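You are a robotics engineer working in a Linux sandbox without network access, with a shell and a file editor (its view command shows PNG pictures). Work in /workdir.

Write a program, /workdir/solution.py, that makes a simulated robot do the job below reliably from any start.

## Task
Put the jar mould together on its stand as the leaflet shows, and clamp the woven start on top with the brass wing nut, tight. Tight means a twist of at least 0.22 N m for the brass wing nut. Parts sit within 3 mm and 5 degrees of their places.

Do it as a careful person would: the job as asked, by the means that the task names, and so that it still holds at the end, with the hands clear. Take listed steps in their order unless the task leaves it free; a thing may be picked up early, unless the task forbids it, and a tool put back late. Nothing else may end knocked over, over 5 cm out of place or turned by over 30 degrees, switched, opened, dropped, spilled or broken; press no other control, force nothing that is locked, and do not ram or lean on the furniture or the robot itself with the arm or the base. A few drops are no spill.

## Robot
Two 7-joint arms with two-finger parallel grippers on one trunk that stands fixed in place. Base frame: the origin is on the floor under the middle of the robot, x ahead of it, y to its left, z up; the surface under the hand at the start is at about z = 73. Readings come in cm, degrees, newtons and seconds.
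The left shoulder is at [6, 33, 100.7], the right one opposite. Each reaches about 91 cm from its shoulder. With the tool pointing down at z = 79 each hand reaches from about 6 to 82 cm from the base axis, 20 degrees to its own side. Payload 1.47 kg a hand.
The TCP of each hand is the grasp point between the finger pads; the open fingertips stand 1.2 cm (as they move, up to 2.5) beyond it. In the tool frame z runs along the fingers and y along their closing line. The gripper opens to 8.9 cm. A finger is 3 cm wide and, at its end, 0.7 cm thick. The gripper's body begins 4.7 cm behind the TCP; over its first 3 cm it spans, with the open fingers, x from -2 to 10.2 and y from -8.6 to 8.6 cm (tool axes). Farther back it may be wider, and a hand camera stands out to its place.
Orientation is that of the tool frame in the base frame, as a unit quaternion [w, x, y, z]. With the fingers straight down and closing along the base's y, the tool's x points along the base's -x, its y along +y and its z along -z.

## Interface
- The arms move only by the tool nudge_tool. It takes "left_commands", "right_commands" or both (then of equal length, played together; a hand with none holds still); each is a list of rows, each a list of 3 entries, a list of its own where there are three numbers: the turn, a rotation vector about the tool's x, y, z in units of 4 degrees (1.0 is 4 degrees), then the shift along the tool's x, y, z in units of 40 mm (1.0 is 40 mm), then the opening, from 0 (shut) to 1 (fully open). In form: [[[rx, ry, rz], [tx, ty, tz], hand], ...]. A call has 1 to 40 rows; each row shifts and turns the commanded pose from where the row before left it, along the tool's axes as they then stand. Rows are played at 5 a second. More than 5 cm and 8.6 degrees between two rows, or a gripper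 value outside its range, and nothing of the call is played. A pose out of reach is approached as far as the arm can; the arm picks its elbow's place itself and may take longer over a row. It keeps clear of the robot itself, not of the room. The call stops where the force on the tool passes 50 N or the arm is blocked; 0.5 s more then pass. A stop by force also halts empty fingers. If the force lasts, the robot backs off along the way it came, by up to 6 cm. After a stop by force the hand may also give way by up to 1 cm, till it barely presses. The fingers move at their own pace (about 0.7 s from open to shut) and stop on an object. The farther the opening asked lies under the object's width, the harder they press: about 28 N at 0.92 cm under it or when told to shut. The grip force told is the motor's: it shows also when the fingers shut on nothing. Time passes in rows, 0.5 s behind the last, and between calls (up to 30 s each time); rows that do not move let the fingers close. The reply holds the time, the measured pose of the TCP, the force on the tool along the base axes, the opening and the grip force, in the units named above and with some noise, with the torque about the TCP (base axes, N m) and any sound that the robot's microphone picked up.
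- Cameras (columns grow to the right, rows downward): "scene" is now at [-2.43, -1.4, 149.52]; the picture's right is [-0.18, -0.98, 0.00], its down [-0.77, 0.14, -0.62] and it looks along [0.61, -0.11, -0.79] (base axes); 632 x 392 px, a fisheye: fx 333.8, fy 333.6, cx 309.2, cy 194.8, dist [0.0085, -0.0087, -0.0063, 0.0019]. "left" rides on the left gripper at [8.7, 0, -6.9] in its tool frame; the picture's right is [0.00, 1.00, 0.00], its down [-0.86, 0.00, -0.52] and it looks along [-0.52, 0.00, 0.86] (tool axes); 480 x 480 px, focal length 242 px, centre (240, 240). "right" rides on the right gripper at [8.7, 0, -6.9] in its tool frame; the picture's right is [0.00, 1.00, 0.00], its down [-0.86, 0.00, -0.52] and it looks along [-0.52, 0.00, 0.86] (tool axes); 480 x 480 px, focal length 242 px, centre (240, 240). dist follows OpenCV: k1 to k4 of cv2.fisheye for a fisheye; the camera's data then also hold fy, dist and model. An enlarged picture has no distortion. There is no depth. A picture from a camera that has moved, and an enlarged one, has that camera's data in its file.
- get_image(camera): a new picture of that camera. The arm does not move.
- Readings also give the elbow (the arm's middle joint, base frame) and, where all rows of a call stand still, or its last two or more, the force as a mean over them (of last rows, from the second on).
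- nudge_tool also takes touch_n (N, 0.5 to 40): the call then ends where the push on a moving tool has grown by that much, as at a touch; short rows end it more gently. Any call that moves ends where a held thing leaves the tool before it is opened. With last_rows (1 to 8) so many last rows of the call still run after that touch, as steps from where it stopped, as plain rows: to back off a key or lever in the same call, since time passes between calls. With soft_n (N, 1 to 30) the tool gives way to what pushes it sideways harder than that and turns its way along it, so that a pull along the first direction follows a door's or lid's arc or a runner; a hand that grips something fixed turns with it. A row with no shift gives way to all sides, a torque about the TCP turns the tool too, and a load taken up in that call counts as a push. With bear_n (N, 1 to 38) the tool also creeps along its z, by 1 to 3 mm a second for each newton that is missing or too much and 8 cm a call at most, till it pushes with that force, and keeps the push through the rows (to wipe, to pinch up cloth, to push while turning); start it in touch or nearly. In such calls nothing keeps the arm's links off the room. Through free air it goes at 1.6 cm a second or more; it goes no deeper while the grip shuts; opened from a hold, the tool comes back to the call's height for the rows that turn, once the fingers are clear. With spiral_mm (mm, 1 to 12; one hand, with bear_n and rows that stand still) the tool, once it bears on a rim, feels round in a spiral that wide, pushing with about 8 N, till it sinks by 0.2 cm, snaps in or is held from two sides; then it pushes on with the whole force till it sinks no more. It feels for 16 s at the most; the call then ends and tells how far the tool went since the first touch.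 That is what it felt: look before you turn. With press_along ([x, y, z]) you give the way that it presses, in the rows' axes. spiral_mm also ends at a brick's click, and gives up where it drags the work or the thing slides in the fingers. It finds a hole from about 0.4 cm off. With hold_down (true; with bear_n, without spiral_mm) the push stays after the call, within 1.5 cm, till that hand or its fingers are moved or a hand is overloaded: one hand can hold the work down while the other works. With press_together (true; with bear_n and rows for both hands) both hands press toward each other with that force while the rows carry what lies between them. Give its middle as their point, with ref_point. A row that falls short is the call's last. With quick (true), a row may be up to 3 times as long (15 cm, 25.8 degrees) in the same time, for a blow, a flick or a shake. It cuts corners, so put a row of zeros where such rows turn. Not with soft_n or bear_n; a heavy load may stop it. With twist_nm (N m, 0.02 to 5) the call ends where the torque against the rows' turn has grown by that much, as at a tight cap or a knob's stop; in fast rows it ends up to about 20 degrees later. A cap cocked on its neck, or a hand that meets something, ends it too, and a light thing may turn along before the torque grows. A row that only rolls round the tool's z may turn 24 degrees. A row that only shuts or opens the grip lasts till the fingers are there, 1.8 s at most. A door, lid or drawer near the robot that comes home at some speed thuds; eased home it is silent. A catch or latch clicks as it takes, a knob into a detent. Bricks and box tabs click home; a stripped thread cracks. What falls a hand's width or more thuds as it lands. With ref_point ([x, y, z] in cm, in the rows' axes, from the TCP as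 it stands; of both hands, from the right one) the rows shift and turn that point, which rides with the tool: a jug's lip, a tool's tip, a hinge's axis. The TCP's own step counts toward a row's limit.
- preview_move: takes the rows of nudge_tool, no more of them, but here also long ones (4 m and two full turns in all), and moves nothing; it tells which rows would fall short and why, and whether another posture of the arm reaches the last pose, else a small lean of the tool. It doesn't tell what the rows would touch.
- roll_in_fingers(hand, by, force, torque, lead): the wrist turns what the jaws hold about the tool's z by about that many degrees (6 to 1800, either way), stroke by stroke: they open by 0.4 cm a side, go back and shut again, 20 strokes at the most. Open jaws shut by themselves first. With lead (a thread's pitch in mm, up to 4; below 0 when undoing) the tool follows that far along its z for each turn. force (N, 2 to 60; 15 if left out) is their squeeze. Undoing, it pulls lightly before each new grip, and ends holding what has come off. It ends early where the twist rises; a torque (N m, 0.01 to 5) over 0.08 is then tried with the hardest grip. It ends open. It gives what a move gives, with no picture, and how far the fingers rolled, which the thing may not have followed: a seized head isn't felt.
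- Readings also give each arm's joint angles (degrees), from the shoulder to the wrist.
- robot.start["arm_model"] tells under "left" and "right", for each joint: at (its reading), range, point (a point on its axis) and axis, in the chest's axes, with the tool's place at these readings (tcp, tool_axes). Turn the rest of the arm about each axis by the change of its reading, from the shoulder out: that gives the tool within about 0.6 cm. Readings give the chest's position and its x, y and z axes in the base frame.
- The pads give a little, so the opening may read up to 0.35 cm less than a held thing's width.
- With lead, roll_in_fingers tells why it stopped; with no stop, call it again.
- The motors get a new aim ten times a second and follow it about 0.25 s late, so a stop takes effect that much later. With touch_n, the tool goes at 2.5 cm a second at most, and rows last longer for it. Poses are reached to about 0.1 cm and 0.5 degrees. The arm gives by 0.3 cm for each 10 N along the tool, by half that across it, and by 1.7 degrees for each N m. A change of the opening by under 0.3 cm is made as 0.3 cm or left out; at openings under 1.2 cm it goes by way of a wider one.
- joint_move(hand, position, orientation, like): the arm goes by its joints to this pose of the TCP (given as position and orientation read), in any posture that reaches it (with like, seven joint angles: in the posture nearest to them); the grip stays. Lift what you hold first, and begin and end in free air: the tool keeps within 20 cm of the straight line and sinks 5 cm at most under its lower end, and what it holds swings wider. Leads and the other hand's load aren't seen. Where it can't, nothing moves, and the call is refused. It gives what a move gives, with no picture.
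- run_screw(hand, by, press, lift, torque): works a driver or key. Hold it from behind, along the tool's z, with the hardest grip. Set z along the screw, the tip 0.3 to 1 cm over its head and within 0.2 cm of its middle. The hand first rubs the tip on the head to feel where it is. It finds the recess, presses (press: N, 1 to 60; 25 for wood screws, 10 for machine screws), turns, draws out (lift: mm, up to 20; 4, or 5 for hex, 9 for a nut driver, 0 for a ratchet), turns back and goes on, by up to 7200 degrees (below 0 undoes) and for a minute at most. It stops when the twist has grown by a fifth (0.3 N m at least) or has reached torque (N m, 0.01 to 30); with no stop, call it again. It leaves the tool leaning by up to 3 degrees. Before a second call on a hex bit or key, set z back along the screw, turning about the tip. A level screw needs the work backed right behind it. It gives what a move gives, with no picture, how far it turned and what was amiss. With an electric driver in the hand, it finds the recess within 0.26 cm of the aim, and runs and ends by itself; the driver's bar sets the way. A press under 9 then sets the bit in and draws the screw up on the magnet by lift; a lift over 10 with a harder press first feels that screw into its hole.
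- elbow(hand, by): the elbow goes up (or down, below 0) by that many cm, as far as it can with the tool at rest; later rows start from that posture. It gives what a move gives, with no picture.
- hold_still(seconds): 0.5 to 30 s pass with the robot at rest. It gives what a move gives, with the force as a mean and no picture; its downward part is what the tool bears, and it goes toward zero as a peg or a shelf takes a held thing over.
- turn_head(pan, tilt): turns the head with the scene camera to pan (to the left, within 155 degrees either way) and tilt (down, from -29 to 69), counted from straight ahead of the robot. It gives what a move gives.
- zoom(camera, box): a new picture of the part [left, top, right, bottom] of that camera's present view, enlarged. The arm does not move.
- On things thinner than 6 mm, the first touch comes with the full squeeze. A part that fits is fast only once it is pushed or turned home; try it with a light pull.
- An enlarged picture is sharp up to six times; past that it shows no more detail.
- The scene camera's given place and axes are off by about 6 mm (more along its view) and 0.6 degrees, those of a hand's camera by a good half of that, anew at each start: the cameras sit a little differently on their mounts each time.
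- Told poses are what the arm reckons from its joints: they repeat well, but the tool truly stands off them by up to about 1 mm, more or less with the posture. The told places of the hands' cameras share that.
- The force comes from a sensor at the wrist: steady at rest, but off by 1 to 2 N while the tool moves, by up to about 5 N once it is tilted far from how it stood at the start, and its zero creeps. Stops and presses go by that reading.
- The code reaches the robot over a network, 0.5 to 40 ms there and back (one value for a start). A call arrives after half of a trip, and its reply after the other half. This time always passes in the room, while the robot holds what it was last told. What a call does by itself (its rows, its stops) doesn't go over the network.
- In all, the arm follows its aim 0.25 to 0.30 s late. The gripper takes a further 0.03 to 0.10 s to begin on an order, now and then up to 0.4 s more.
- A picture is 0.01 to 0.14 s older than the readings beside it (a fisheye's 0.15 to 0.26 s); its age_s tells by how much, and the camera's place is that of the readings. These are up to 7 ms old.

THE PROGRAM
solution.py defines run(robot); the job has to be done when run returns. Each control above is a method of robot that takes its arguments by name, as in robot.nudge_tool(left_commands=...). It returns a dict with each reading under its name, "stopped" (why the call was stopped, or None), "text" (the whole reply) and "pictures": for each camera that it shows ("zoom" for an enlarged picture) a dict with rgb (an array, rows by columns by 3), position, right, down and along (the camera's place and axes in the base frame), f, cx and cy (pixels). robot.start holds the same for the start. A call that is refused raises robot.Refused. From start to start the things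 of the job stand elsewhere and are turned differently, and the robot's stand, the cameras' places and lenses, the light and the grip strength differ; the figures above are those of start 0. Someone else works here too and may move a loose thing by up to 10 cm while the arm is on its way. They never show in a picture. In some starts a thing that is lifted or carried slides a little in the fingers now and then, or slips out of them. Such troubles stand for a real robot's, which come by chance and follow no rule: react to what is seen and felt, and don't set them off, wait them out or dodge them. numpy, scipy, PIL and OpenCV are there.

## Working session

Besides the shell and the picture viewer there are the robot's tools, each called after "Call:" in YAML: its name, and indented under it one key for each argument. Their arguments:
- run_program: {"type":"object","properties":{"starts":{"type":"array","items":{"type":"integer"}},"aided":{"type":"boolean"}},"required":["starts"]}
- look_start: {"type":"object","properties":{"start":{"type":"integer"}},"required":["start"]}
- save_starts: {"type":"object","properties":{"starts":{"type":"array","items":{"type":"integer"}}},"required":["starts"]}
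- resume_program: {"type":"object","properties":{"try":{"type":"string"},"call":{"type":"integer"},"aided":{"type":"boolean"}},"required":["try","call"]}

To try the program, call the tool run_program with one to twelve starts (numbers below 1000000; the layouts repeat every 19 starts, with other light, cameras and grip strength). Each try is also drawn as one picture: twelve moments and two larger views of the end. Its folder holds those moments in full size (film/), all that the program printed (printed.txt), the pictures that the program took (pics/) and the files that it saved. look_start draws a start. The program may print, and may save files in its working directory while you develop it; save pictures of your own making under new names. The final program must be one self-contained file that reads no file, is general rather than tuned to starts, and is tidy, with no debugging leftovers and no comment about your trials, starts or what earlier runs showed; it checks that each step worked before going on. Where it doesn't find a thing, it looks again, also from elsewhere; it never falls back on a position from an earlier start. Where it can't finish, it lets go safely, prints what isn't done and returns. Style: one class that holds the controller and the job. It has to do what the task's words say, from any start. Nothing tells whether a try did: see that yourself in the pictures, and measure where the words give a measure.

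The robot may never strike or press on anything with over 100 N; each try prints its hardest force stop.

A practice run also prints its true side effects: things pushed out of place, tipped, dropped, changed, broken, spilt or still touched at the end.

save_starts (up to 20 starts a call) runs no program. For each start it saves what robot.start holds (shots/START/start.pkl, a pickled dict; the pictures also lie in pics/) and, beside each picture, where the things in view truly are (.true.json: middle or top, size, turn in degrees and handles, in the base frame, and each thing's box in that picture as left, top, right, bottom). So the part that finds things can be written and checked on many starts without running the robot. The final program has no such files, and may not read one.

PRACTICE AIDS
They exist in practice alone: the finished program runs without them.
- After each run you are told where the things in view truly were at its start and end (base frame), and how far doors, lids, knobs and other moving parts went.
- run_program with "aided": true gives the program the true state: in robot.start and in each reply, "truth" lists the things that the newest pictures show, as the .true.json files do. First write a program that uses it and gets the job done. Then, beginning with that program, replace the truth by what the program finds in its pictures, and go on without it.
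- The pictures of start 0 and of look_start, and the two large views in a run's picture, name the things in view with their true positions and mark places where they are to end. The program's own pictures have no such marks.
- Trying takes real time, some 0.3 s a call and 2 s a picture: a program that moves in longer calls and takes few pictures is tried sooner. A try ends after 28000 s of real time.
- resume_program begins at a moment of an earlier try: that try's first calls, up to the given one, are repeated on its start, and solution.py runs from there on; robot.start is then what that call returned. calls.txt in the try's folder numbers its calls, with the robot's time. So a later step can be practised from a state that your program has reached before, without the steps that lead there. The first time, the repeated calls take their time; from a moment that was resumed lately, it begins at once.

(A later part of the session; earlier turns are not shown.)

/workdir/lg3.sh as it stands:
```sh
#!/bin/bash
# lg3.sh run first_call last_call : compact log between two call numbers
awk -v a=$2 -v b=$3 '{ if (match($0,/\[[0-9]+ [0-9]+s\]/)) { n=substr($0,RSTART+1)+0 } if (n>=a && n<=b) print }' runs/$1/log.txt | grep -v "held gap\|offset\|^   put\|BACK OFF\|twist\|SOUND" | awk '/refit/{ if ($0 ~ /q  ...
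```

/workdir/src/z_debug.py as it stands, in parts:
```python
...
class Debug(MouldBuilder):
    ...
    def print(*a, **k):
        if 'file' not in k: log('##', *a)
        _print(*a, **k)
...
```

```bash
cd /workdir && ./lg3.sh 039_start65 470 700 200 | grep "PICK\|##\|SET\|refit"; ./lg3.sh 039_start69 75 125 200 | grep "PICK\|##\|SET\|DRAG\|insp"; ./lg3.sh 039_start13 570 760 200 | grep -B2 "##" | grep -v "^--"; ./lg3.sh 039_start15 555 680 220 | head -12
```

```text
PICK [486] narrow left group 1625 cost 13.9 (54.98,7.36,75.78) z(-0.77,-0.64,-0.02) x(-0.21,0.29,-0.93) -> REST (59.01,-0.05,75.01) yaw-120 j [58, 31, -32]
 refit [496] d066 q 0.28 d [-0.33 -0.02 -0.27] [0.2 -5.8 -2.4] at [54.8 7.22 78.28] T[50.8, 4.2, 77.2] yaw 110.0 tilt 92
 refit [497] d069 q 0.51 d [0.02 -0.18 0.67] [-3.9 -3.2 0.6] at [55.03 7.31 77.6 ] T[50.8, 4.2, 77.2] yaw 110.0 tilt 92
 refit [497] d070 q 0.51 d [-0.01 -0.02 0.18] [-1.4 -5.4 -0.3] at [55.26 7.51 77.5 ] T[50.8, 4.2, 77.2] yaw 110.0 tilt 92
 refit [497] d071 q 0.46 d [0.06 -0.17 0.46] [-4.7 -2.0.5] at [55.18 7.77 76.27] T[50.8, 4.2, 77.2] yaw 110.0 tilt 92
 refit [497] d072 q 0.50 d [0.47 -0.01 0.57] [-0.3 -3.-3.4] at [55.04 7.49 75.67] T[50.8, 4.2, 77.2] yaw 110.0 tilt 92
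## there is no free way for the left hand.
SET ASIDE [497]
PICK [527] narrow right group 1625 cost 13.7 (54.27,7.66,75.6) z(-0.74,-0.68,-0.03) x(0.05,-0.01,-1) -> REST (59.01,-0.05,75.01) yaw120 j [70, 18, -39]
 refit [535] d076 q 0.39 d [0.13 0.25 0.1 ] [1.7 2.5 -0.6] at [54.45 7.95 78.07] T[50.4, 4.2, 77.3] yaw 107.0 tilt 94
 refit [536] d081 q 0.63 d [0.2 0.13 0.8 ] [12.2 -2.7 -1.1] at [54.32 7.75 77.47] T[50.4, 4.2, 77.2] yaw 107.0 tilt 94
 refit [536] d082 q 0.57 d [-0.04 -0.12 -0.26] [4.7 5.1 -1.1] at [54.36 7.77 77.7 ] T[50.4, 4.2, 77.2] yaw 107.0 tilt 94
## there is no free way for the right hand.
SET ASIDE [536]
PICK [570] narrow left group 1625 cost 15.7 (54.3,7.74,75.59) z(-0.73,-0.68,-0.03) x(0.05,-0.01,-1) -> REST (59.01,-0.05,75.01) yaw-120 j [18, -56, -30]
 refit [580] d086 q 0.31 d [0.04 0.13 -0.14] [0.7 -6.1 0.5] at [54.21 7.82 78.35] T[50.5, 4.2, 77.4] yaw -24.0 tilt 96
 refit [581] d090 q 0.58 d [-0.23 -0.04 0.24] [-2.-4.4 0.7] at [54.78 7.79 77.3 ] T[50.6, 4.2, 77.4] yaw -24.0 tilt 96
 refit [581] d091 q 0.58 d [-0.1 0.06 0.] [-6.9 0.1.2] at [54.91 8.09 77.61] T[50.6, 4.2, 77.4] yaw -24.0 tilt 96
 refit [581] d092 q 0.49 d [0.02 -0.04 0.45] [-0.5 -0.7 -1.7] at [55.1 7.42 76.22] T[50.6, 4.2, 77.4] yaw -24.0 tilt 96
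## there is no free way for the left hand.
SET ASIDE [581]
PICK [611] narrow right group 1625 cost 15.7 (54.42,7.65,75.63) z(-0.73,-0.68,-0.03) x(0.06,-0.01,-1) -> REST (59.01,-0.05,75.01) yaw120 j [70, 18, -38]
 refit [620] d096 q 0.39 d [0.01 -0.11 -0.13] [6.6 0.8 -0.] at [54.44 7.38 78.33] T[50.6, 4.1, 77.4] yaw 105.0 tilt 95
## there is no free way for the right hand.
SET ASIDE [621]
PICK [653] narrow right group 1550 cost 18.3 (54.2,7.42,76.31) z(-0.72,-0.67,-0.18) x(0.1,0.15,-0.98) -> REST (59.01,-0.05,75.01) yaw-30 j [70, 17, -38]
PICK [672] narrow right group 2051 cost 2.8 (59,-0.14,75.14) yaw-30 -> seat (54.03,-13.21,76.45) yaw90 j [106, 72, -61]
PICK [694] narrow right group -50 cost 2.8 (59.04,-43.49,75) yaw180 -> seat (57.32,-18.91,76.44) yaw-30 j [69, 21, -49]
 inspect [84] wide True d004 [0.98, 0.9] 0.94/0s from [61.-7.76.] to (61.7,-7.05,75) z(-0.56,-0.82,0.13) x(-0.15,-0.05,-0.99) T[58.6, -11.4, 75.0] yaw -159.0 tilt 83
PICK [85] wide right group 5626 cost 9.0 (61.7,-7.05,75) z(-0.56,-0.82,0.13) x(-0.15,-0.05,-0.99) -> seat (48.98,-20.8,76.47) yaw-90 j [51, 40, -42]
## there is no free way for the right hand.
SET ASIDE [94]
 inspect [110] wide True d008 [0.9, 0.89] 0.89/11s from [62.-7.75.] to (61.63,-7.05,74.93) z(-0.56,-0.82,0.13) x(-0.14,-0.07,-0.99) T[58.6, -11.4, 75.0] yaw -160.0 tilt 83
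PICK [118] wide left group 5626 cost 8.1 (61.63,-7.05,74.93) z(-0.56,-0.82,0.13) x(-0.14,-0.07,-0.99) -> seat (48.98,-20.8,76.47) yaw-90 j [18, -56, -30]
PICK [579] core left group 290 cost 10.1 (62.27,4.51,75.5) z(0.04,1,-0.02) x(0.31,0,0.95) -> seat (63.98,-16.95,76.43) yaw165 j [18, -57, -29]
 stop [586] row 8 (left changed 3.56 [63.61, 17.33, 77.48]
## the fingers met something on their way to the core.
PICK [603] core left group -290 cost 10.1 (62.43,4.54,75.4) z(0.04,1,-0.01) x(0.2,-0.01,-0.98) -> seat (63.98,-16.95,76.43) yaw0 j [19, -57, -30]
 SHORT [614] left (row 23: joint 1 at its end (1 is at the shoulder); short by 1.6 cm and 3.0 degrees) [59.31, -12.2, 104.05] [175.2, -58.5, -90.7, 92.6, -111.4, 85.4, -90.5] [31.4, 29.89, 116.0]
## the left hand did not get through.
PICK [665] hoop right group 100 cost 1.9 (53.68,26.52,73.01) yaw-134 -> seat (64,-16.96,86.43) yaw165 j [51, 13, -19]
FORCED DROP [676] 4 (55.89,13.53,80.63) z(0.07,0,1) x(-0.88,-0.47,0.06)
## the hoop slipped out of the fingers.
 MOVED [702] brass neck hoop [55.8, 18.4, 73.8] [57.5, 25.8, 73.8] 0
 refit [703] d103 q 0.08 d [2.14 -0.63 0.02] [-0.2 -0.3 0.6] at [57.98 17.81 73.05] T[57.5, 25.8, 73.8] yaw 23.0 tilt 0
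## the hoop is not where it was.
FORCED DROP [555] 14 (41.94,-11.19,79.35) yaw-150
## the narrow slipped out of the fingers.
 inspect [578] narrow True d079 [0.9, 0.79] 0.85/9s from [52.-9.77.] to (52.51,-8.97,76.48) yaw-28 T[52.8, -9.2, 81.7] yaw -31.0 tilt 0
 inspect [584] narrow True d080 [0.92, 0.87] 0.92/17s from [36.-19.77.] to (35.96,-19.39,76.39) z(-0.88,-0.43,-0.19) x(0.19,0.04,-0.98) T[31.2, -21.7, 74.8] yaw 12.0 tilt 100
PICK [586] narrow left group 1625 cost 14.5 (35.96,-19.39,76.39) z(-0.88,-0.43,-0.19) x(0.19,0.04,-0.98) -> REST (54.13,9.94,75.09) yaw-120 j [18, -56, -30]
 SHORT [589] left (row 8: the arm would meet the other arm; short by 1.9 cm and 0.0 degrees) [24.72, -23.33, 80.85] [55.9, 43.0, 32.2, 89.7, -51.1, 69.3, 134.8] [16.71, 12.19, 119.08]
## the left hand did not get through.
PICK [609] narrow left group 1626 cost 15.5 (35.96,-19.39,76.39) z(-0.88,-0.43,-0.19) x(0.19,0.04,-0.98) -> REST (54.13,9.94,75.09) yaw-120 j [18, -56, -30]
 SHORT [611] left (row 38: the arm would meet the other arm; short by 2.4 cm and 0.0 degrees) [24.42, -23.16, 81.44] [61.5, 39.9, 24.5, 91.0, -45.5, 66.4, -47.5] [14.8, 12.21, 120.12]
## the left hand did not get through.
 SHORT [613] left (row 3: the arm would meet the robot's body; short by 0.4 cm and 0.0 degrees) [24.06, -23.21, 82.21] [61.7, 39.2, 24.8, 90.8, -45.0, 67.2, -47.7] [14.58, 12.4, 120.42]
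PICK [629] narrow left group 1625 cost 17.5 (35.96,-19.39,76.39) z(-0.88,-0.43,-0.19) x(0.19,0.04,-0.98) -> REST (54.13,9.94,75.09) yaw-120 j [17, -56, -29]
```

```bash
cd /workdir && cat > solution.py <<'E'
import numpy as np
from scipy.spatial.transform import Rotation as R
def run(robot):
    s=robot.start; print(s['right_position'],s['right_orientation'],s['right_joint angles'],s['right_elbow'])
    like=[18, -57, -30, 125.5, -25.5, 106, -96]
    def jm(p,q,**k):
        try:
            r=robot.joint_move(hand='right',position=p,orientation=q,**k); print('ok',p,k,r['right_joint angles'],r['right_elbow'],r['stopped']); return r
        except robot.Refused as e: print('refused',p,k,e)
    q=s['right_orientation']
    for p in ([24,-50,112],[40,-50,112],[24,-70,112],[40,-30,115],[10,-70,112],[45,-65,118]):
        if jm(p,q,like=like): break
    jm([24,-50,112],q,like=like)
    print({k:[j['range'] for j in v] if isinstance(v,list) else str(v)[:900] for k,v in list(robot.start.get('arm_model',{}).items())[1:]})
E
```

```text
(no output)
```

Call:
resume_program:
  try: "039_start69"
  call: 480

```text
start 69: the program ran to its end; ended at 997 s after 2 calls; force stops 0; side effects: none; picture: runs/040_start69/film.png
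truly, at the start (base frame, cm): wide mould stave middle [53.5, 19.0, 80.3], turned -180.0 degrees; narrow key stave middle [53.5, -34.0, 80.3], turned -180.0 degrees; wide mould stave middle [53.5, 9.5, 80.3], turned -180.0 degrees; narrow key stave middle [53.5, -43.5, 80.3], turned 180.0 degrees; wide mould stave middle [53.5, 0.0, 80.3], turned -180.0 degrees; narrow key stave middle [53.5, -53.0, 80.3], turned 180.0 degrees; round mould core middle [39.4, -7.1, 78.9], turned -130.0 degrees; brass neck hoop middle [40.2, 7.9, 73.8], turned -142.0 degrees; woven jar start middle [38.0, -37.0, 75.4], turned 90.0 degrees; brass wing nut middle [38.3, -44.0, 74.7], turned 132.0 degrees
truly, at the end (base frame, cm): 
[23.35, -50.39, 112.96] [0.002, 0.711, 0.703, -0.002] [43.9, -70.0, -32.1, 121.2, -35.6, 120.3, -77.2] [-10.81, -53.0, 114.9]
ok [24, -50, 112] {'like': [18, -57, -30, 125.5, -25.5, 106, -96]} [17.5, -56.3, -29.2, 125.7, -25.3, 105.6, -96.2] [-13.99, -41.99, 120.8] None
ok [24, -50, 112] {'like': [18, -57, -30, 125.5, -25.5, 106, -96]} [17.6, -56.4, -29.2, 125.6, -25.3, 105.6, -96.2] [-14.1, -42.11, 120.7] None
{'right': "{'at': [66.52, -32.31, -25.25, 108.2, -13.45, 101.25, -137.86], 'range': [[-175.0, 175.0], [-116.0, 118.0], [-175.0, 175.0], [-3.0, 181.0], [-175.0, 175.0], [-95.0, 178.0], [-175.0, 175.0]], 'point': [[6.0, -33.0, 0.0], [6.0, -33.0, 0.0], [-0.24, -47.36, 24.76], [3.41, -44.57, 27.3], [28.45, -24.37, 41.38], [28.45, -24.37, 41.38], [34.09, -19.28, 31.68]], 'axis': [[0.0, 0.0, 1.0], [-0.9172, 0.3984, 0.0], [-0.2129, -0.4902, 0.8452], [-0.6859, 0.6911, 0.228], [0.7276, 0.6577, 0.1952], [-0.6706, 0.7419, -0.0001], [0.0002, 0.0, -1.0]], 'slides': [False, False, False, False, False, False, False], 'tcp': [34.09, -19.28, 16.7], 'tool_axes':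 [[-1.0, 0.0005, -0.0002], [0.0005, 1.0, 0.0], [0.0002, 0.0, -1.0]]}"}
```

```bash
cd /workdir && cat > solution.py <<'E'
import numpy as np
from scipy.spatial.transform import Rotation as R
def run(robot):
    s=robot.start; print(s['left_position'],s['left_orientation'],s['left_joint angles'],s['left_elbow'])
    like=[18, -57, -30, 125.5, -25.5, 106, -96]
    def jm(h,p,q,**k):
        try:
            r=robot.joint_move(hand=h,position=p,orientation=q,**k); print('ok',p,r[h+'_joint angles'],r[h+'_elbow'],r['stopped']); return r
        except robot.Refused as e: print('refused',h,p,e)
    for h,side in (('left',1),('right',-1)):
        x,y,z,w=(R.from_rotvec([0,0,np.pi/2*side])*R.from_rotvec([0,np.pi,0])).as_quat().tolist()
        for p in ([24,50*side,112],[30,50*side,112],[40,50*side,112],[24,65*side,112]):
            if jm(h,p,[w,x,y,z],like=like): break
E
grep -c . runs/039_start69/calls.txt; grep -v "nudge_tool\|zoom" runs/039_start69/calls.txt | tail -5
```

```text
480
434 936.4 s preview_move
435 936.5 s preview_move
436 936.5 s preview_move
437 936.6 s preview_move
457 963.2 s preview_move
```

Call:
resume_program:
  try: "039_start69"
  call: 480

```text
start 69: the program ran to its end; ended at 997 s after 2 calls; force stops 0; side effects: none; picture: runs/041_start69/film.png
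truly, at the start (base frame, cm): wide mould stave middle [53.5, 19.0, 80.3], turned -180.0 degrees; narrow key stave middle [53.5, -34.0, 80.3], turned -180.0 degrees; wide mould stave middle [53.5, 9.5, 80.3], turned -180.0 degrees; narrow key stave middle [53.5, -43.5, 80.3], turned 180.0 degrees; wide mould stave middle [53.5, 0.0, 80.3], turned -180.0 degrees; narrow key stave middle [53.5, -53.0, 80.3], turned 180.0 degrees; round mould core middle [39.4, -7.1, 78.9], turned -130.0 degrees; brass neck hoop middle [40.2, 7.9, 73.8], turned -142.0 degrees; woven jar start middle [38.0, -37.0, 75.4], turned 90.0 degrees; brass wing nut middle [38.3, -44.0, 74.7], turned 132.0 degrees
truly, at the end (base frame, cm): 
[24.01, 50.01, 112.02] [-0.001, -0.706, 0.708, 0.001] [17.9, -56.4, -29.5, 125.4, -25.2, 105.7, -97.0] [-14.01, 42.21, 120.7]
ok [24, 50, 112] [17.9, -56.4, -29.5, 125.4, -25.2, 105.7, -97.0] [-14.01, 42.21, 120.7] None
ok [24, -50, 112] [17.8, -56.3, -29.5, 125.6, -25.2, 105.5, -96.7] [-13.99, -42.08, 120.8] None
```

```bash
cd /workdir && cat > solution.py <<'E'
import numpy as np
from scipy.spatial.transform import Rotation as R
def run(robot):
    s=robot.start; print(s['right_position'],s['right_joint angles'],s['right_elbow'],s['right_wrist_force'],s['text'][:300])
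    like=[18, -57, -30, 125.5, -25.5, 106, -96]
    def jm(h,p,q,**k):
        try:
            r=robot.joint_move(hand=h,position=p,orientation=q,**k); print('ok',p,r[h+'_joint angles'],r[h+'_elbow'],r['stopped']); return r
        except robot.Refused as e: print('refused',h,p,e)
    for h,side in (('right',-1),):
        x,y,z,w=(R.from_rotvec([0,0,np.pi/2*side])*R.from_rotvec([0,np.pi,0])).as_quat().tolist()
        for p in ([24,50*side,112],[24,50*side,112],[30,50*side,112],[40,50*side,112],[24,65*side,112]):
            if jm(h,p,[w,x,y,z],like=like): break
E
sed -n 466,475p runs/039_start69/calls.txt; sed -n '/FORCED DROP \[468/,$p' runs/039_start69/log.txt | head -12 | cut -c1-200; ls runs/041_start69 runs/039_start69 | head -20 | tr '\n' ' '; cat runs/041_start69/calls.txt | tail -4
```

```text
466 976.0 s nudge_tool
467 976.1 s zoom
468 978.9 s nudge_tool
469 980.2 s nudge_tool
470 982.0 s nudge_tool
471 982.7 s nudge_tool
472 989.1 s nudge_tool
473 990.1 s nudge_tool
474 991.1 s nudge_tool
475 992.1 s nudge_tool
FORCED DROP [468 979s] 7 (45.7,-31.85,78.79) yaw-159
## Trouble: the narrow stave slipped out of the fingers.
BACK OFF [468 979s]
## Trouble: joint_move was refused: it found no way there; nothing moved.
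BACK OFF [473 989s]
## Trouble: joint_move was refused: it found no way there; nothing moved.
BACK OFF [475 990s]
## Trouble: joint_move was refused: it found no way there; nothing moved.
BACK OFF [477 991s]
## Trouble: joint_move was refused: it found no way there; nothing moved.
BACK OFF [479 992s]
## Trouble: joint_move was refused: it found no way there; nothing moved.
runs/039_start69: calib.jpg calls.txt d001_insp.jpg d002_wide.jpg d003_wide.jpg d004_insp.jpg d005_wide.jpg d006_wide.jpg d007_wide.jpg d008_insp.jpg d009_wide.jpg d010_wide.jpg d011_wide.jpg d012_stand.jpg d013_wide.jpg d014_wide.jpg d015_wide.jpg d016_wide.jpg d017_wide.jpg 479 996.2 s nudge_tool
480 995.1 s nudge_tool
481 995.9 s joint_move
482 997.1 s joint_move
```

Call:
resume_program:
  try: "039_start69"
  call: 472

```text
start 69: the program ran to its end; ended at 988 s after 1 calls; force stops 0; side effects: none; picture: runs/042_start69/film.png
truly, at the start (base frame, cm): wide mould stave middle [53.5, 19.0, 80.3], turned -180.0 degrees; narrow key stave middle [53.5, -34.0, 80.3], turned -180.0 degrees; wide mould stave middle [53.5, 9.5, 80.3], turned -180.0 degrees; narrow key stave middle [53.5, -43.5, 80.3], turned 180.0 degrees; wide mould stave middle [53.5, 0.0, 80.3], turned -180.0 degrees; narrow key stave middle [53.5, -53.0, 80.3], turned 180.0 degrees; round mould core middle [39.4, -7.1, 78.9], turned -130.0 degrees; brass neck hoop middle [40.2, 7.9, 73.8], turned -142.0 degrees; woven jar start middle [38.0, -37.0, 75.4], turned 90.0 degrees; brass wing nut middle [38.3, -44.0, 74.7], turned 132.0 degrees
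truly, at the end (base frame, cm): 
[23.32, -50.5, 112.76] [43.8, -70.7, -32.0, 121.7, -35.9, 120.0, -77.2] [-11.01, -53.1, 114.6] [0.6, 0.2, -1.1] time: 987.1
left_position: [24.01, 50.01, 112.02]
left_orientation: [-0.001, -0.706, 0.708, 0.001]
left_wrist_force: [-1.0, -0.7, 0.6]
left_wrist_torque: [0.12, -0.17, 0.0]
left_finger_gap: 2.17
left_grip_force: 0.0
left_joint angles: [17.9, -56.4, -29.5, 125.4, -25.2, 105.7, -97.0]
left_elbow: [-14
ok [24, -50, 112] [17.7, -56.2, -29.4, 125.5, -25.2, 105.7, -97.0] [-13.99, -42.09, 120.8] None
```

```bash
cd /workdir; ls; cat build.sh; wc -l src/*.py; cat src/a_models.py
```

```text
Q1.pkl
Q2.pkl
Q3.pkl
Q4.pkl
__pycache__
base.py
build.sh
cal0.npy
cal0.py
data.py
e1.py
e10.py
e11.py
e12.py
e13.py
e14.py
e15.py
e16.py
e17.py
e18.py
e19.py
e2.py
e20.py
e21.py
e22.py
e23.py
e24.py
e3.py
e4.py
e5.py
e6.py
e7.py
e8.py
e9.py
geo.py
lg.sh
lg2.sh
lg3.sh
lib.py
mk.sh
mont.py
off.py
pics
rect.py
runs
sf1.py
sf2.py
sf3.py
sf4.py
sf5.py
sf6.py
shapefit.py
shots
solution.py
src
src_029
src_030
src_033
src_037
start0
sub.py
t1.py
t10.py
t11.py
t12.py
t13.py
t14.py
t15.py
t16.py
t17.py
t18.py
t19.py
t2.py
t20.py
t21.py
t22.py
t23.py
t24.py
t25.py
t3.py
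t4.py
t5.py
t6.py
t7.py
t8.py
t9.py
v
#!/bin/bash
cd /workdir
if [ "$1" = final ]; then cat src/[a-y]_*.py > solution.py; else cat src/[a-z]_*.py > solution.py; fi
python3 -m py_compile solution.py && wc -l solution.py
   282 src/a_models.py
   366 src/b_vision.py
   310 src/c_arm.py
   934 src/d_job.py
   122 src/z_debug.py
  2014 total
"""Puts the jar mould together on its stand and clamps the woven start with the wing nut.

Every thing has a small 3-D model. It is found by matching the model's edges in pictures,
carried along a route that is checked against a height map, set down by touch and looked at
afterwards. Units are cm, degrees and newtons. A pose is a 4 x 4 matrix in the base frame.
"""
from contextlib import suppress
from types import SimpleNamespace as Record

import cv2
import numpy as np
from numpy.lib.stride_tricks import sliding_window_view
from numpy.linalg import inv, norm
from scipy.spatial import ConvexHull
from scipy.spatial.transform import Rotation

X, Y, Z = np.eye(3)
HANDS = ('left', 'right')
FULL_GAP = 8.9


# ---------------------------------------------------------------- poses

def pose(at=(0, 0, 0), turn=(0, 0, 0)):
    """The pose with this place and this rotation vector."""
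    T = np.eye(4)
    T[:3, :3] = Rotation.from_rotvec(np.radians(turn)).as_matrix()
    T[:3, 3] = at
    return T


def frame(x, y, z, at):
    """The pose, or the stack of poses, with these axes and this place."""
    top = np.stack(np.broadcast_arrays(x, y, z, at), -1)
    return np.concatenate([top, np.broadcast_to(np.eye(4)[3], top.shape[:-2] + (1, 4))], -2)


def apply(T, points):
    points = np.asarray(points, float)
    if points.ndim == 1:
        return T[..., :3, :3] @ points + T[..., :3, 3]
    return points @ np.swapaxes(T[..., :3, :3], -1, -2) + T[..., None, :3, 3]


def moved(T, shift):
    """The pose shifted along the base axes."""
    T = T.copy()
    T[..., :3, 3] += shift
    return T


def turned(T, turn, about):
    """The pose turned about a point, by a rotation vector in base axes."""
    return pose(about, turn) @ moved(T, -np.asarray(about))


def turn_between(A, B):
    return np.degrees(Rotation.from_matrix(B[:3, :3] @ A[:3, :3].T).as_rotvec())


def unit(v):
    return v / (norm(v, axis=-1, keepdims=True) + 1e-12)


def dot(a, b):
    return (a * b).sum(-1)


def angle_between(a, b):
    return np.degrees(np.arccos(np.clip(dot(unit(a), unit(b)), -1, 1)))


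def heading(angle):
    return np.array([np.cos(np.radians(angle)), np.sin(np.radians(angle)), 0])


def with_up(up):
    """The smallest turn that makes this direction of a thing point upward."""
    return pose(turn=unit(np.cross(up, Z)) * angle_between(np.asarray(up, float), Z))


# ---------------------------------------------------------------- shapes

def solid(corners):
    """A convex solid: its planes, its triangles and the creases between them."""
    corners = np.asarray(corners, float)
    hull = ConvexHull(corners)
    normals = hull.equations[:, :3]
    ends, one, other = map(np.array, zip(*[
        (np.delete(hull.simplices[i], k), normals[i], normals[j])
        for i, around in enumerate(hull.neighbors) for k, j in enumerate(around)
        if i < j and normals[i] @ normals[j] < 1 - 1e-7]))
    distinct = np.unique(hull.equations.round(4), axis=0, return_index=True)[1]
    return Record(corners=corners, planes=hull.equations[distinct], ends=corners[ends],
                  triangles=corners[hull.simplices], one=one, other=other)


def box(xs, ys, zs):
    return solid([(x, y, z) for x in xs for y in ys for z in zs])


def ring(radius, z, angles=np.arange(0, 360, 10)):
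    return np.array([radius * heading(a) + z * Z for a in angles])


def lathe(*profile):
    return solid(np.vstack([ring(radius, z) for radius, z in profile]))


def loop(points):
    return np.stack([points, np.roll(points, -1, 0)], 1)


def inside(body, points, depth=0.0):
    return (points @ body.planes[:, :3].T + body.planes[:, 3] < -depth).all(-1)


def hides(body, points, eye, shrink):
    """Which points the solid, made a little smaller, hides from the eye."""
    height = points @ body.planes[:, :3].T + body.planes[:, 3] + shrink
    slope = (eye - points) @ body.planes[:, :3].T + 1e-9
    crossing = -height / slope
    enters = np.where(slope < 0, crossing, 0).max(1).clip(0)
    return enters < np.where(slope > 0, crossing, 1).min(1).clip(None, 1)


def surface(bodies, spacing):
    """Points spread evenly over the solids."""
    triangles = np.vstack([body.triangles for body in bodies])
    areas = norm(np.cross(*np.swapaxes(triangles[:, 1:] - triangles[:, :1], 0, 1)), axis=1) / 2
    chance = np.random.default_rng(0)
    chosen = chance.choice(len(areas), int(8 * areas.sum() / spacing ** 2), p=areas / areas.sum())
    points = (triangles[chosen] * chance.dirichlet((1, 1, 1), len(chosen))[..., None]).sum(1)
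    points = np.vstack([body.corners for body in bodies] + [points])
    return points[np.unique(np.round(points / spacing), axis=0, return_index=True)[1]]


def model(name, colour, solids, lines=(), blocks=(), **facts):
    """A kind of thing. Solids and lines have edges to be seen; blocks only take up room."""
    ends, one, other = [np.zeros((0, 2, 3))], [np.zeros((0, 3))], [np.zeros((0, 3))]
    for body in solids:
        open_crease = np.ones(len(body.ends), bool)
        for neighbour in solids:
            if neighbour is not body:
                for side in (body.one - body.other, body.other - body.one):
                    open_crease &= ~inside(neighbour, body.ends.mean(1) + 0.03 * unit(side))
        ends.append(body.ends[open_crease])
        one.append(body.one[open_crease])
        other.append(body.other[open_crease])
    bodies = [*solids, *blocks]
    corners = np.vstack([body.corners for body in bodies])
    centre = (corners.min(0) + corners.max(0)) / 2
    radius = norm(corners - centre, axis=1).max()
    return Record(name=name, colour=colour, bodies=bodies, centre=centre, radius=radius,
                  ends=np.vstack(ends), one=np.vstack(one), other=np.vstack(other),
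                  lines=np.vstack([ends[0], *lines]), corners=corners,
                  cloud=surface(bodies, radius / 7), skin=surface(solids or blocks, radius / 7),
                  **{'rests': [Z], 'lying': (), 'symmetry': 1, 'fill': 0.4, 'clarity': 1.0,
                     'weight': 0.1, 'spiral': np.inf, **facts})


def pinch(closing, width, points, play=0.5, squeeze=0.92, cost=0.0, all_needed=False):
    """A way to hold a part: the jaws close along an axis on these points, or on many of them."""
    return Record(closing=closing, width=width, points=np.array(points), squeeze=squeeze, cost=cost,
                  gap=min(width + 2 * play, FULL_GAP), all_needed=all_needed)


def patch(one, other, count=7):
    """Points that fill the box between two corners."""
    shares = np.array(np.meshgrid(*[np.linspace(0, 1, count)] * 3)).reshape(3, -1).T
    return np.unique(one + shares * np.subtract(other, one), axis=0)


def stave(name, colour, half, **facts):
    """A sector of the jar. Its origin is where the tenon meets the foot; x points outward."""
    sin, cos = heading(half)[[1, 0]]

    def wedge(profile):
        corners = []
        for radius, z in profile:
            span = half - np.degrees(0.05 / radius)
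            corners += [*ring(radius, z, np.linspace(-span, span, 11))]
            corners += [(2.45, side * (2.45 * sin - 0.05) / cos, z) for side in (-1, 1)]
        return solid(np.array(corners) - 3.8 * X)

    def across(radius, low, high, cost):
        x = radius * cos - 3.8
        return pinch(Y, 2 * (radius * sin - 0.05 * cos), patch((x, 0, low), (x, 0, high)), cost=cost)

    belly = zip((5.15, 5.68, 6.035, 6.22, 6.21, 6.0, 5.615, 5.1, 4.5), np.arange(9) * 1.25)
    return model(
        name, colour,
        [wedge(belly), wedge([(3.8, 10), (3.8, 11.55), (3.64, 11.8)]),
         box((-.48, .48), (-.48, .48), (-1.3, 0))],
        rests=[Z, X, -X, heading(160), heading(200), heading(90 - half), heading(half - 90)],
        lying=[X],
        pinches=[pinch(X, 1.36, patch((-.68, -.6, 10.1), (-.68, .6, 11.7)), play=0.4),
                 across(3.8, 10.1, 11.7, cost=0.8),
                 pinch(X, 3.77, patch((.54, -.4, 3.6), (.54, .4, 5.2)), cost=1.0),
                 across(6.22, 3.6, 5.2, cost=0.8)], **facts)


def nut_wing(side):
    outline = ((.8, .3), (1.68, .55), (2.45, 1.62), (2.17, 2.31), (1.33, 2.1), (.8, 1.13))
    return solid([(side * x, y, z) for x, z in outline for y in (-.19, .19)])


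# Colours are ranges of log(red / green) and log(green / blue), counted from those of the table.
WOOD = (0.3, 0.5), (0.08, 0.35)
REDWOOD = (0.5, 1.0), (0, 0.28)
BRASS = (0.15, 0.8), (0.47, 3)
PAPER = (0.15, 0.35), (-0.25, -0.05)
SOCKET_RADIUS = 3.8
STAND_HEIGHT = 3.45

STAND = model(
    'stand', REDWOOD,
    [lathe((5.94, -3), (5.94, 0)), lathe((.375, 0), (.375, 13), (.27, 13.3))],
    lines=[loop(apply(pose(turn=a * Z), ring(.74, .01, (45, 135, 225, 315)) + SOCKET_RADIUS * X))
           for a in range(30, 360, 60)],
    blocks=[lathe((7.7, -STAND_HEIGHT), (7.7, -3))], symmetry=6, foot=STAND_HEIGHT)
RACK = model('rack', WOOD, [box((-3.2, 3.2), (-13.5, 13.5), (-1.7, 0)),
                            box((-3.5, 3.5), (-14.7, 14.7), (-2, -1.7))], symmetry=2, foot=2.0)
BOARD = model('board', WOOD, [box((-2.5, 2.5), (-7.5, 7.5), (0, .75))], symmetry=2, foot=0.0)
PEG = model('peg', WOOD, [lathe((1, -1.45), (1, -.05)), lathe((.4, -.05), (.4, 1))])
LEAFLET = model('leaflet', PAPER, [solid([
    (x, y, z) for x, z in ((-9.6, 0), (-9.6, .4), (5.5, 26.45), (9.6, 0)) for y in (-21, 21)])], foot=0.0)

# For a part, foot is the height of its origin over the table where it is laid out, and way lists
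# the offsets (outward, upward) from its place by which it comes in. The fingers need room for it
# down to the height slack. Below the height caught it is guided, and slides home when let go. If it
# stops above the height spiral, it is rubbed round until it sinks onto the rod.
WIDE = stave('wide stave', WOOD, 39, weight=1.2, foot=2.0, way=[(0, 2.9)], slack=0.4, caught=0.9)
NARROW = stave('narrow stave', REDWOOD, 21, weight=0.65, foot=2.0, way=[(4.6, 2.9), (0.1, 2.0)],
               slack=0.9, caught=1.1)
CORE = model(
    'core', WOOD,
    [lathe((1.9, 0), (2.35, 1.5), (2.35, 9.65)), lathe((1.2, 9.65), (1.2, 11.85))],
    lines=[loop(ring(.46, 11.86))], rests=[Z, X], lying=[X], symmetry=24,
    pinches=[pinch(Y, 2.35, patch((0, 0, 9.9), (0, 0, 11.8)), play=0.6),
             pinch(Y, 4.7, patch((0, 0, 4.5), (0, 0, 7)), play=0.7, cost=1.0)],
    weight=1.2, foot=0.0, way=[(0, 14.9)], slack=2.6, caught=6.0)
HOOP = model(
    'hoop', BRASS, [],
    lines=[loop(ring(radius, z)) for radius in (3.86, 4.15) for z in (0, 1.6)],
    blocks=[solid(np.vstack([ring(radius, z, (a, a + 10, a + 20))
                             for radius in (3.9, 4.15) for z in (0, 1.6)]))
            for a in range(0, 360, 20)],
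    rests=[Z, X], symmetry=24,
    pinches=[pinch(Y, 8.27, patch((0, 0, .2), (0, 0, 1.5)), squeeze=0.6),
             pinch(Y, 0.55, patch((-.3, 3.87, .2), (.3, 3.87, 1.5)), play=0.6, cost=2.0)],
    foot=0.0, way=[(0, 5.0)], slack=0.7, caught=1.1)
DISC = model(
    'woven start', None, [lathe((2.62, 0), (2.79, .1), (2.82, .2), (2.79, .3), (2.62, .4))],
    symmetry=24, fill=0.85, clarity=0.78,
    pinches=[pinch(Y, 5.65, patch((0, 0, 0), (0, 0, .3)), squeeze=0.35)],
    foot=2.2, way=[(0, 6.6)], slack=0.7, caught=1.1, spiral=1.05)
NUT = model(
    'wing nut', BRASS, [lathe((.94, 0), (.94, 1.14)), nut_wing(1), nut_wing(-1)],
    lines=[loop(ring(.42, z)) for z in (-.01, 1.15)],
    rests=[Z, Y, heading(72), heading(108), unit(Y - 0.5 * Z), unit(0.3 * Y - Z)],
    symmetry=2,
    pinches=[pinch(Y, 0.4, patch((-1.3, 0, 1.4), (1.3, 0, 2.0)), play=0.7),
             pinch(X, 4.9, [(-2.45, 0, 1.62), (2.45, 0, 1.62)], squeeze=0.4, cost=0.5, all_needed=True),
             pinch(Z, 2.15, [(-1.1, 0, 1.07), (1.1, 0, 1.07)], play=0.7, cost=0.5, all_needed=True)],
    foot=0.75, way=[(0, 3.0)], slack=0.0, caught=0.22, spiral=-0.3)


def centre_of(thing):
    return apply(thing.pose, thing.kind.centre)


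def resting_poses(kind, ups, step):
    """Every distinct way for a kind to rest at the origin with one of these directions up."""
    poses = []
    for up in ups:
        T = with_up(up)
        T[2, 3] = -apply(T, kind.corners[kind.corners[:, 2] >= 0])[:, 2].min()
        span = 360 / kind.symmetry if abs(up[2]) > 0.999 else 360
        poses += [pose(turn=a * Z) @ T for a in np.arange(0, span - step / 2 if span > 20 else 1, step)]
    return poses
```

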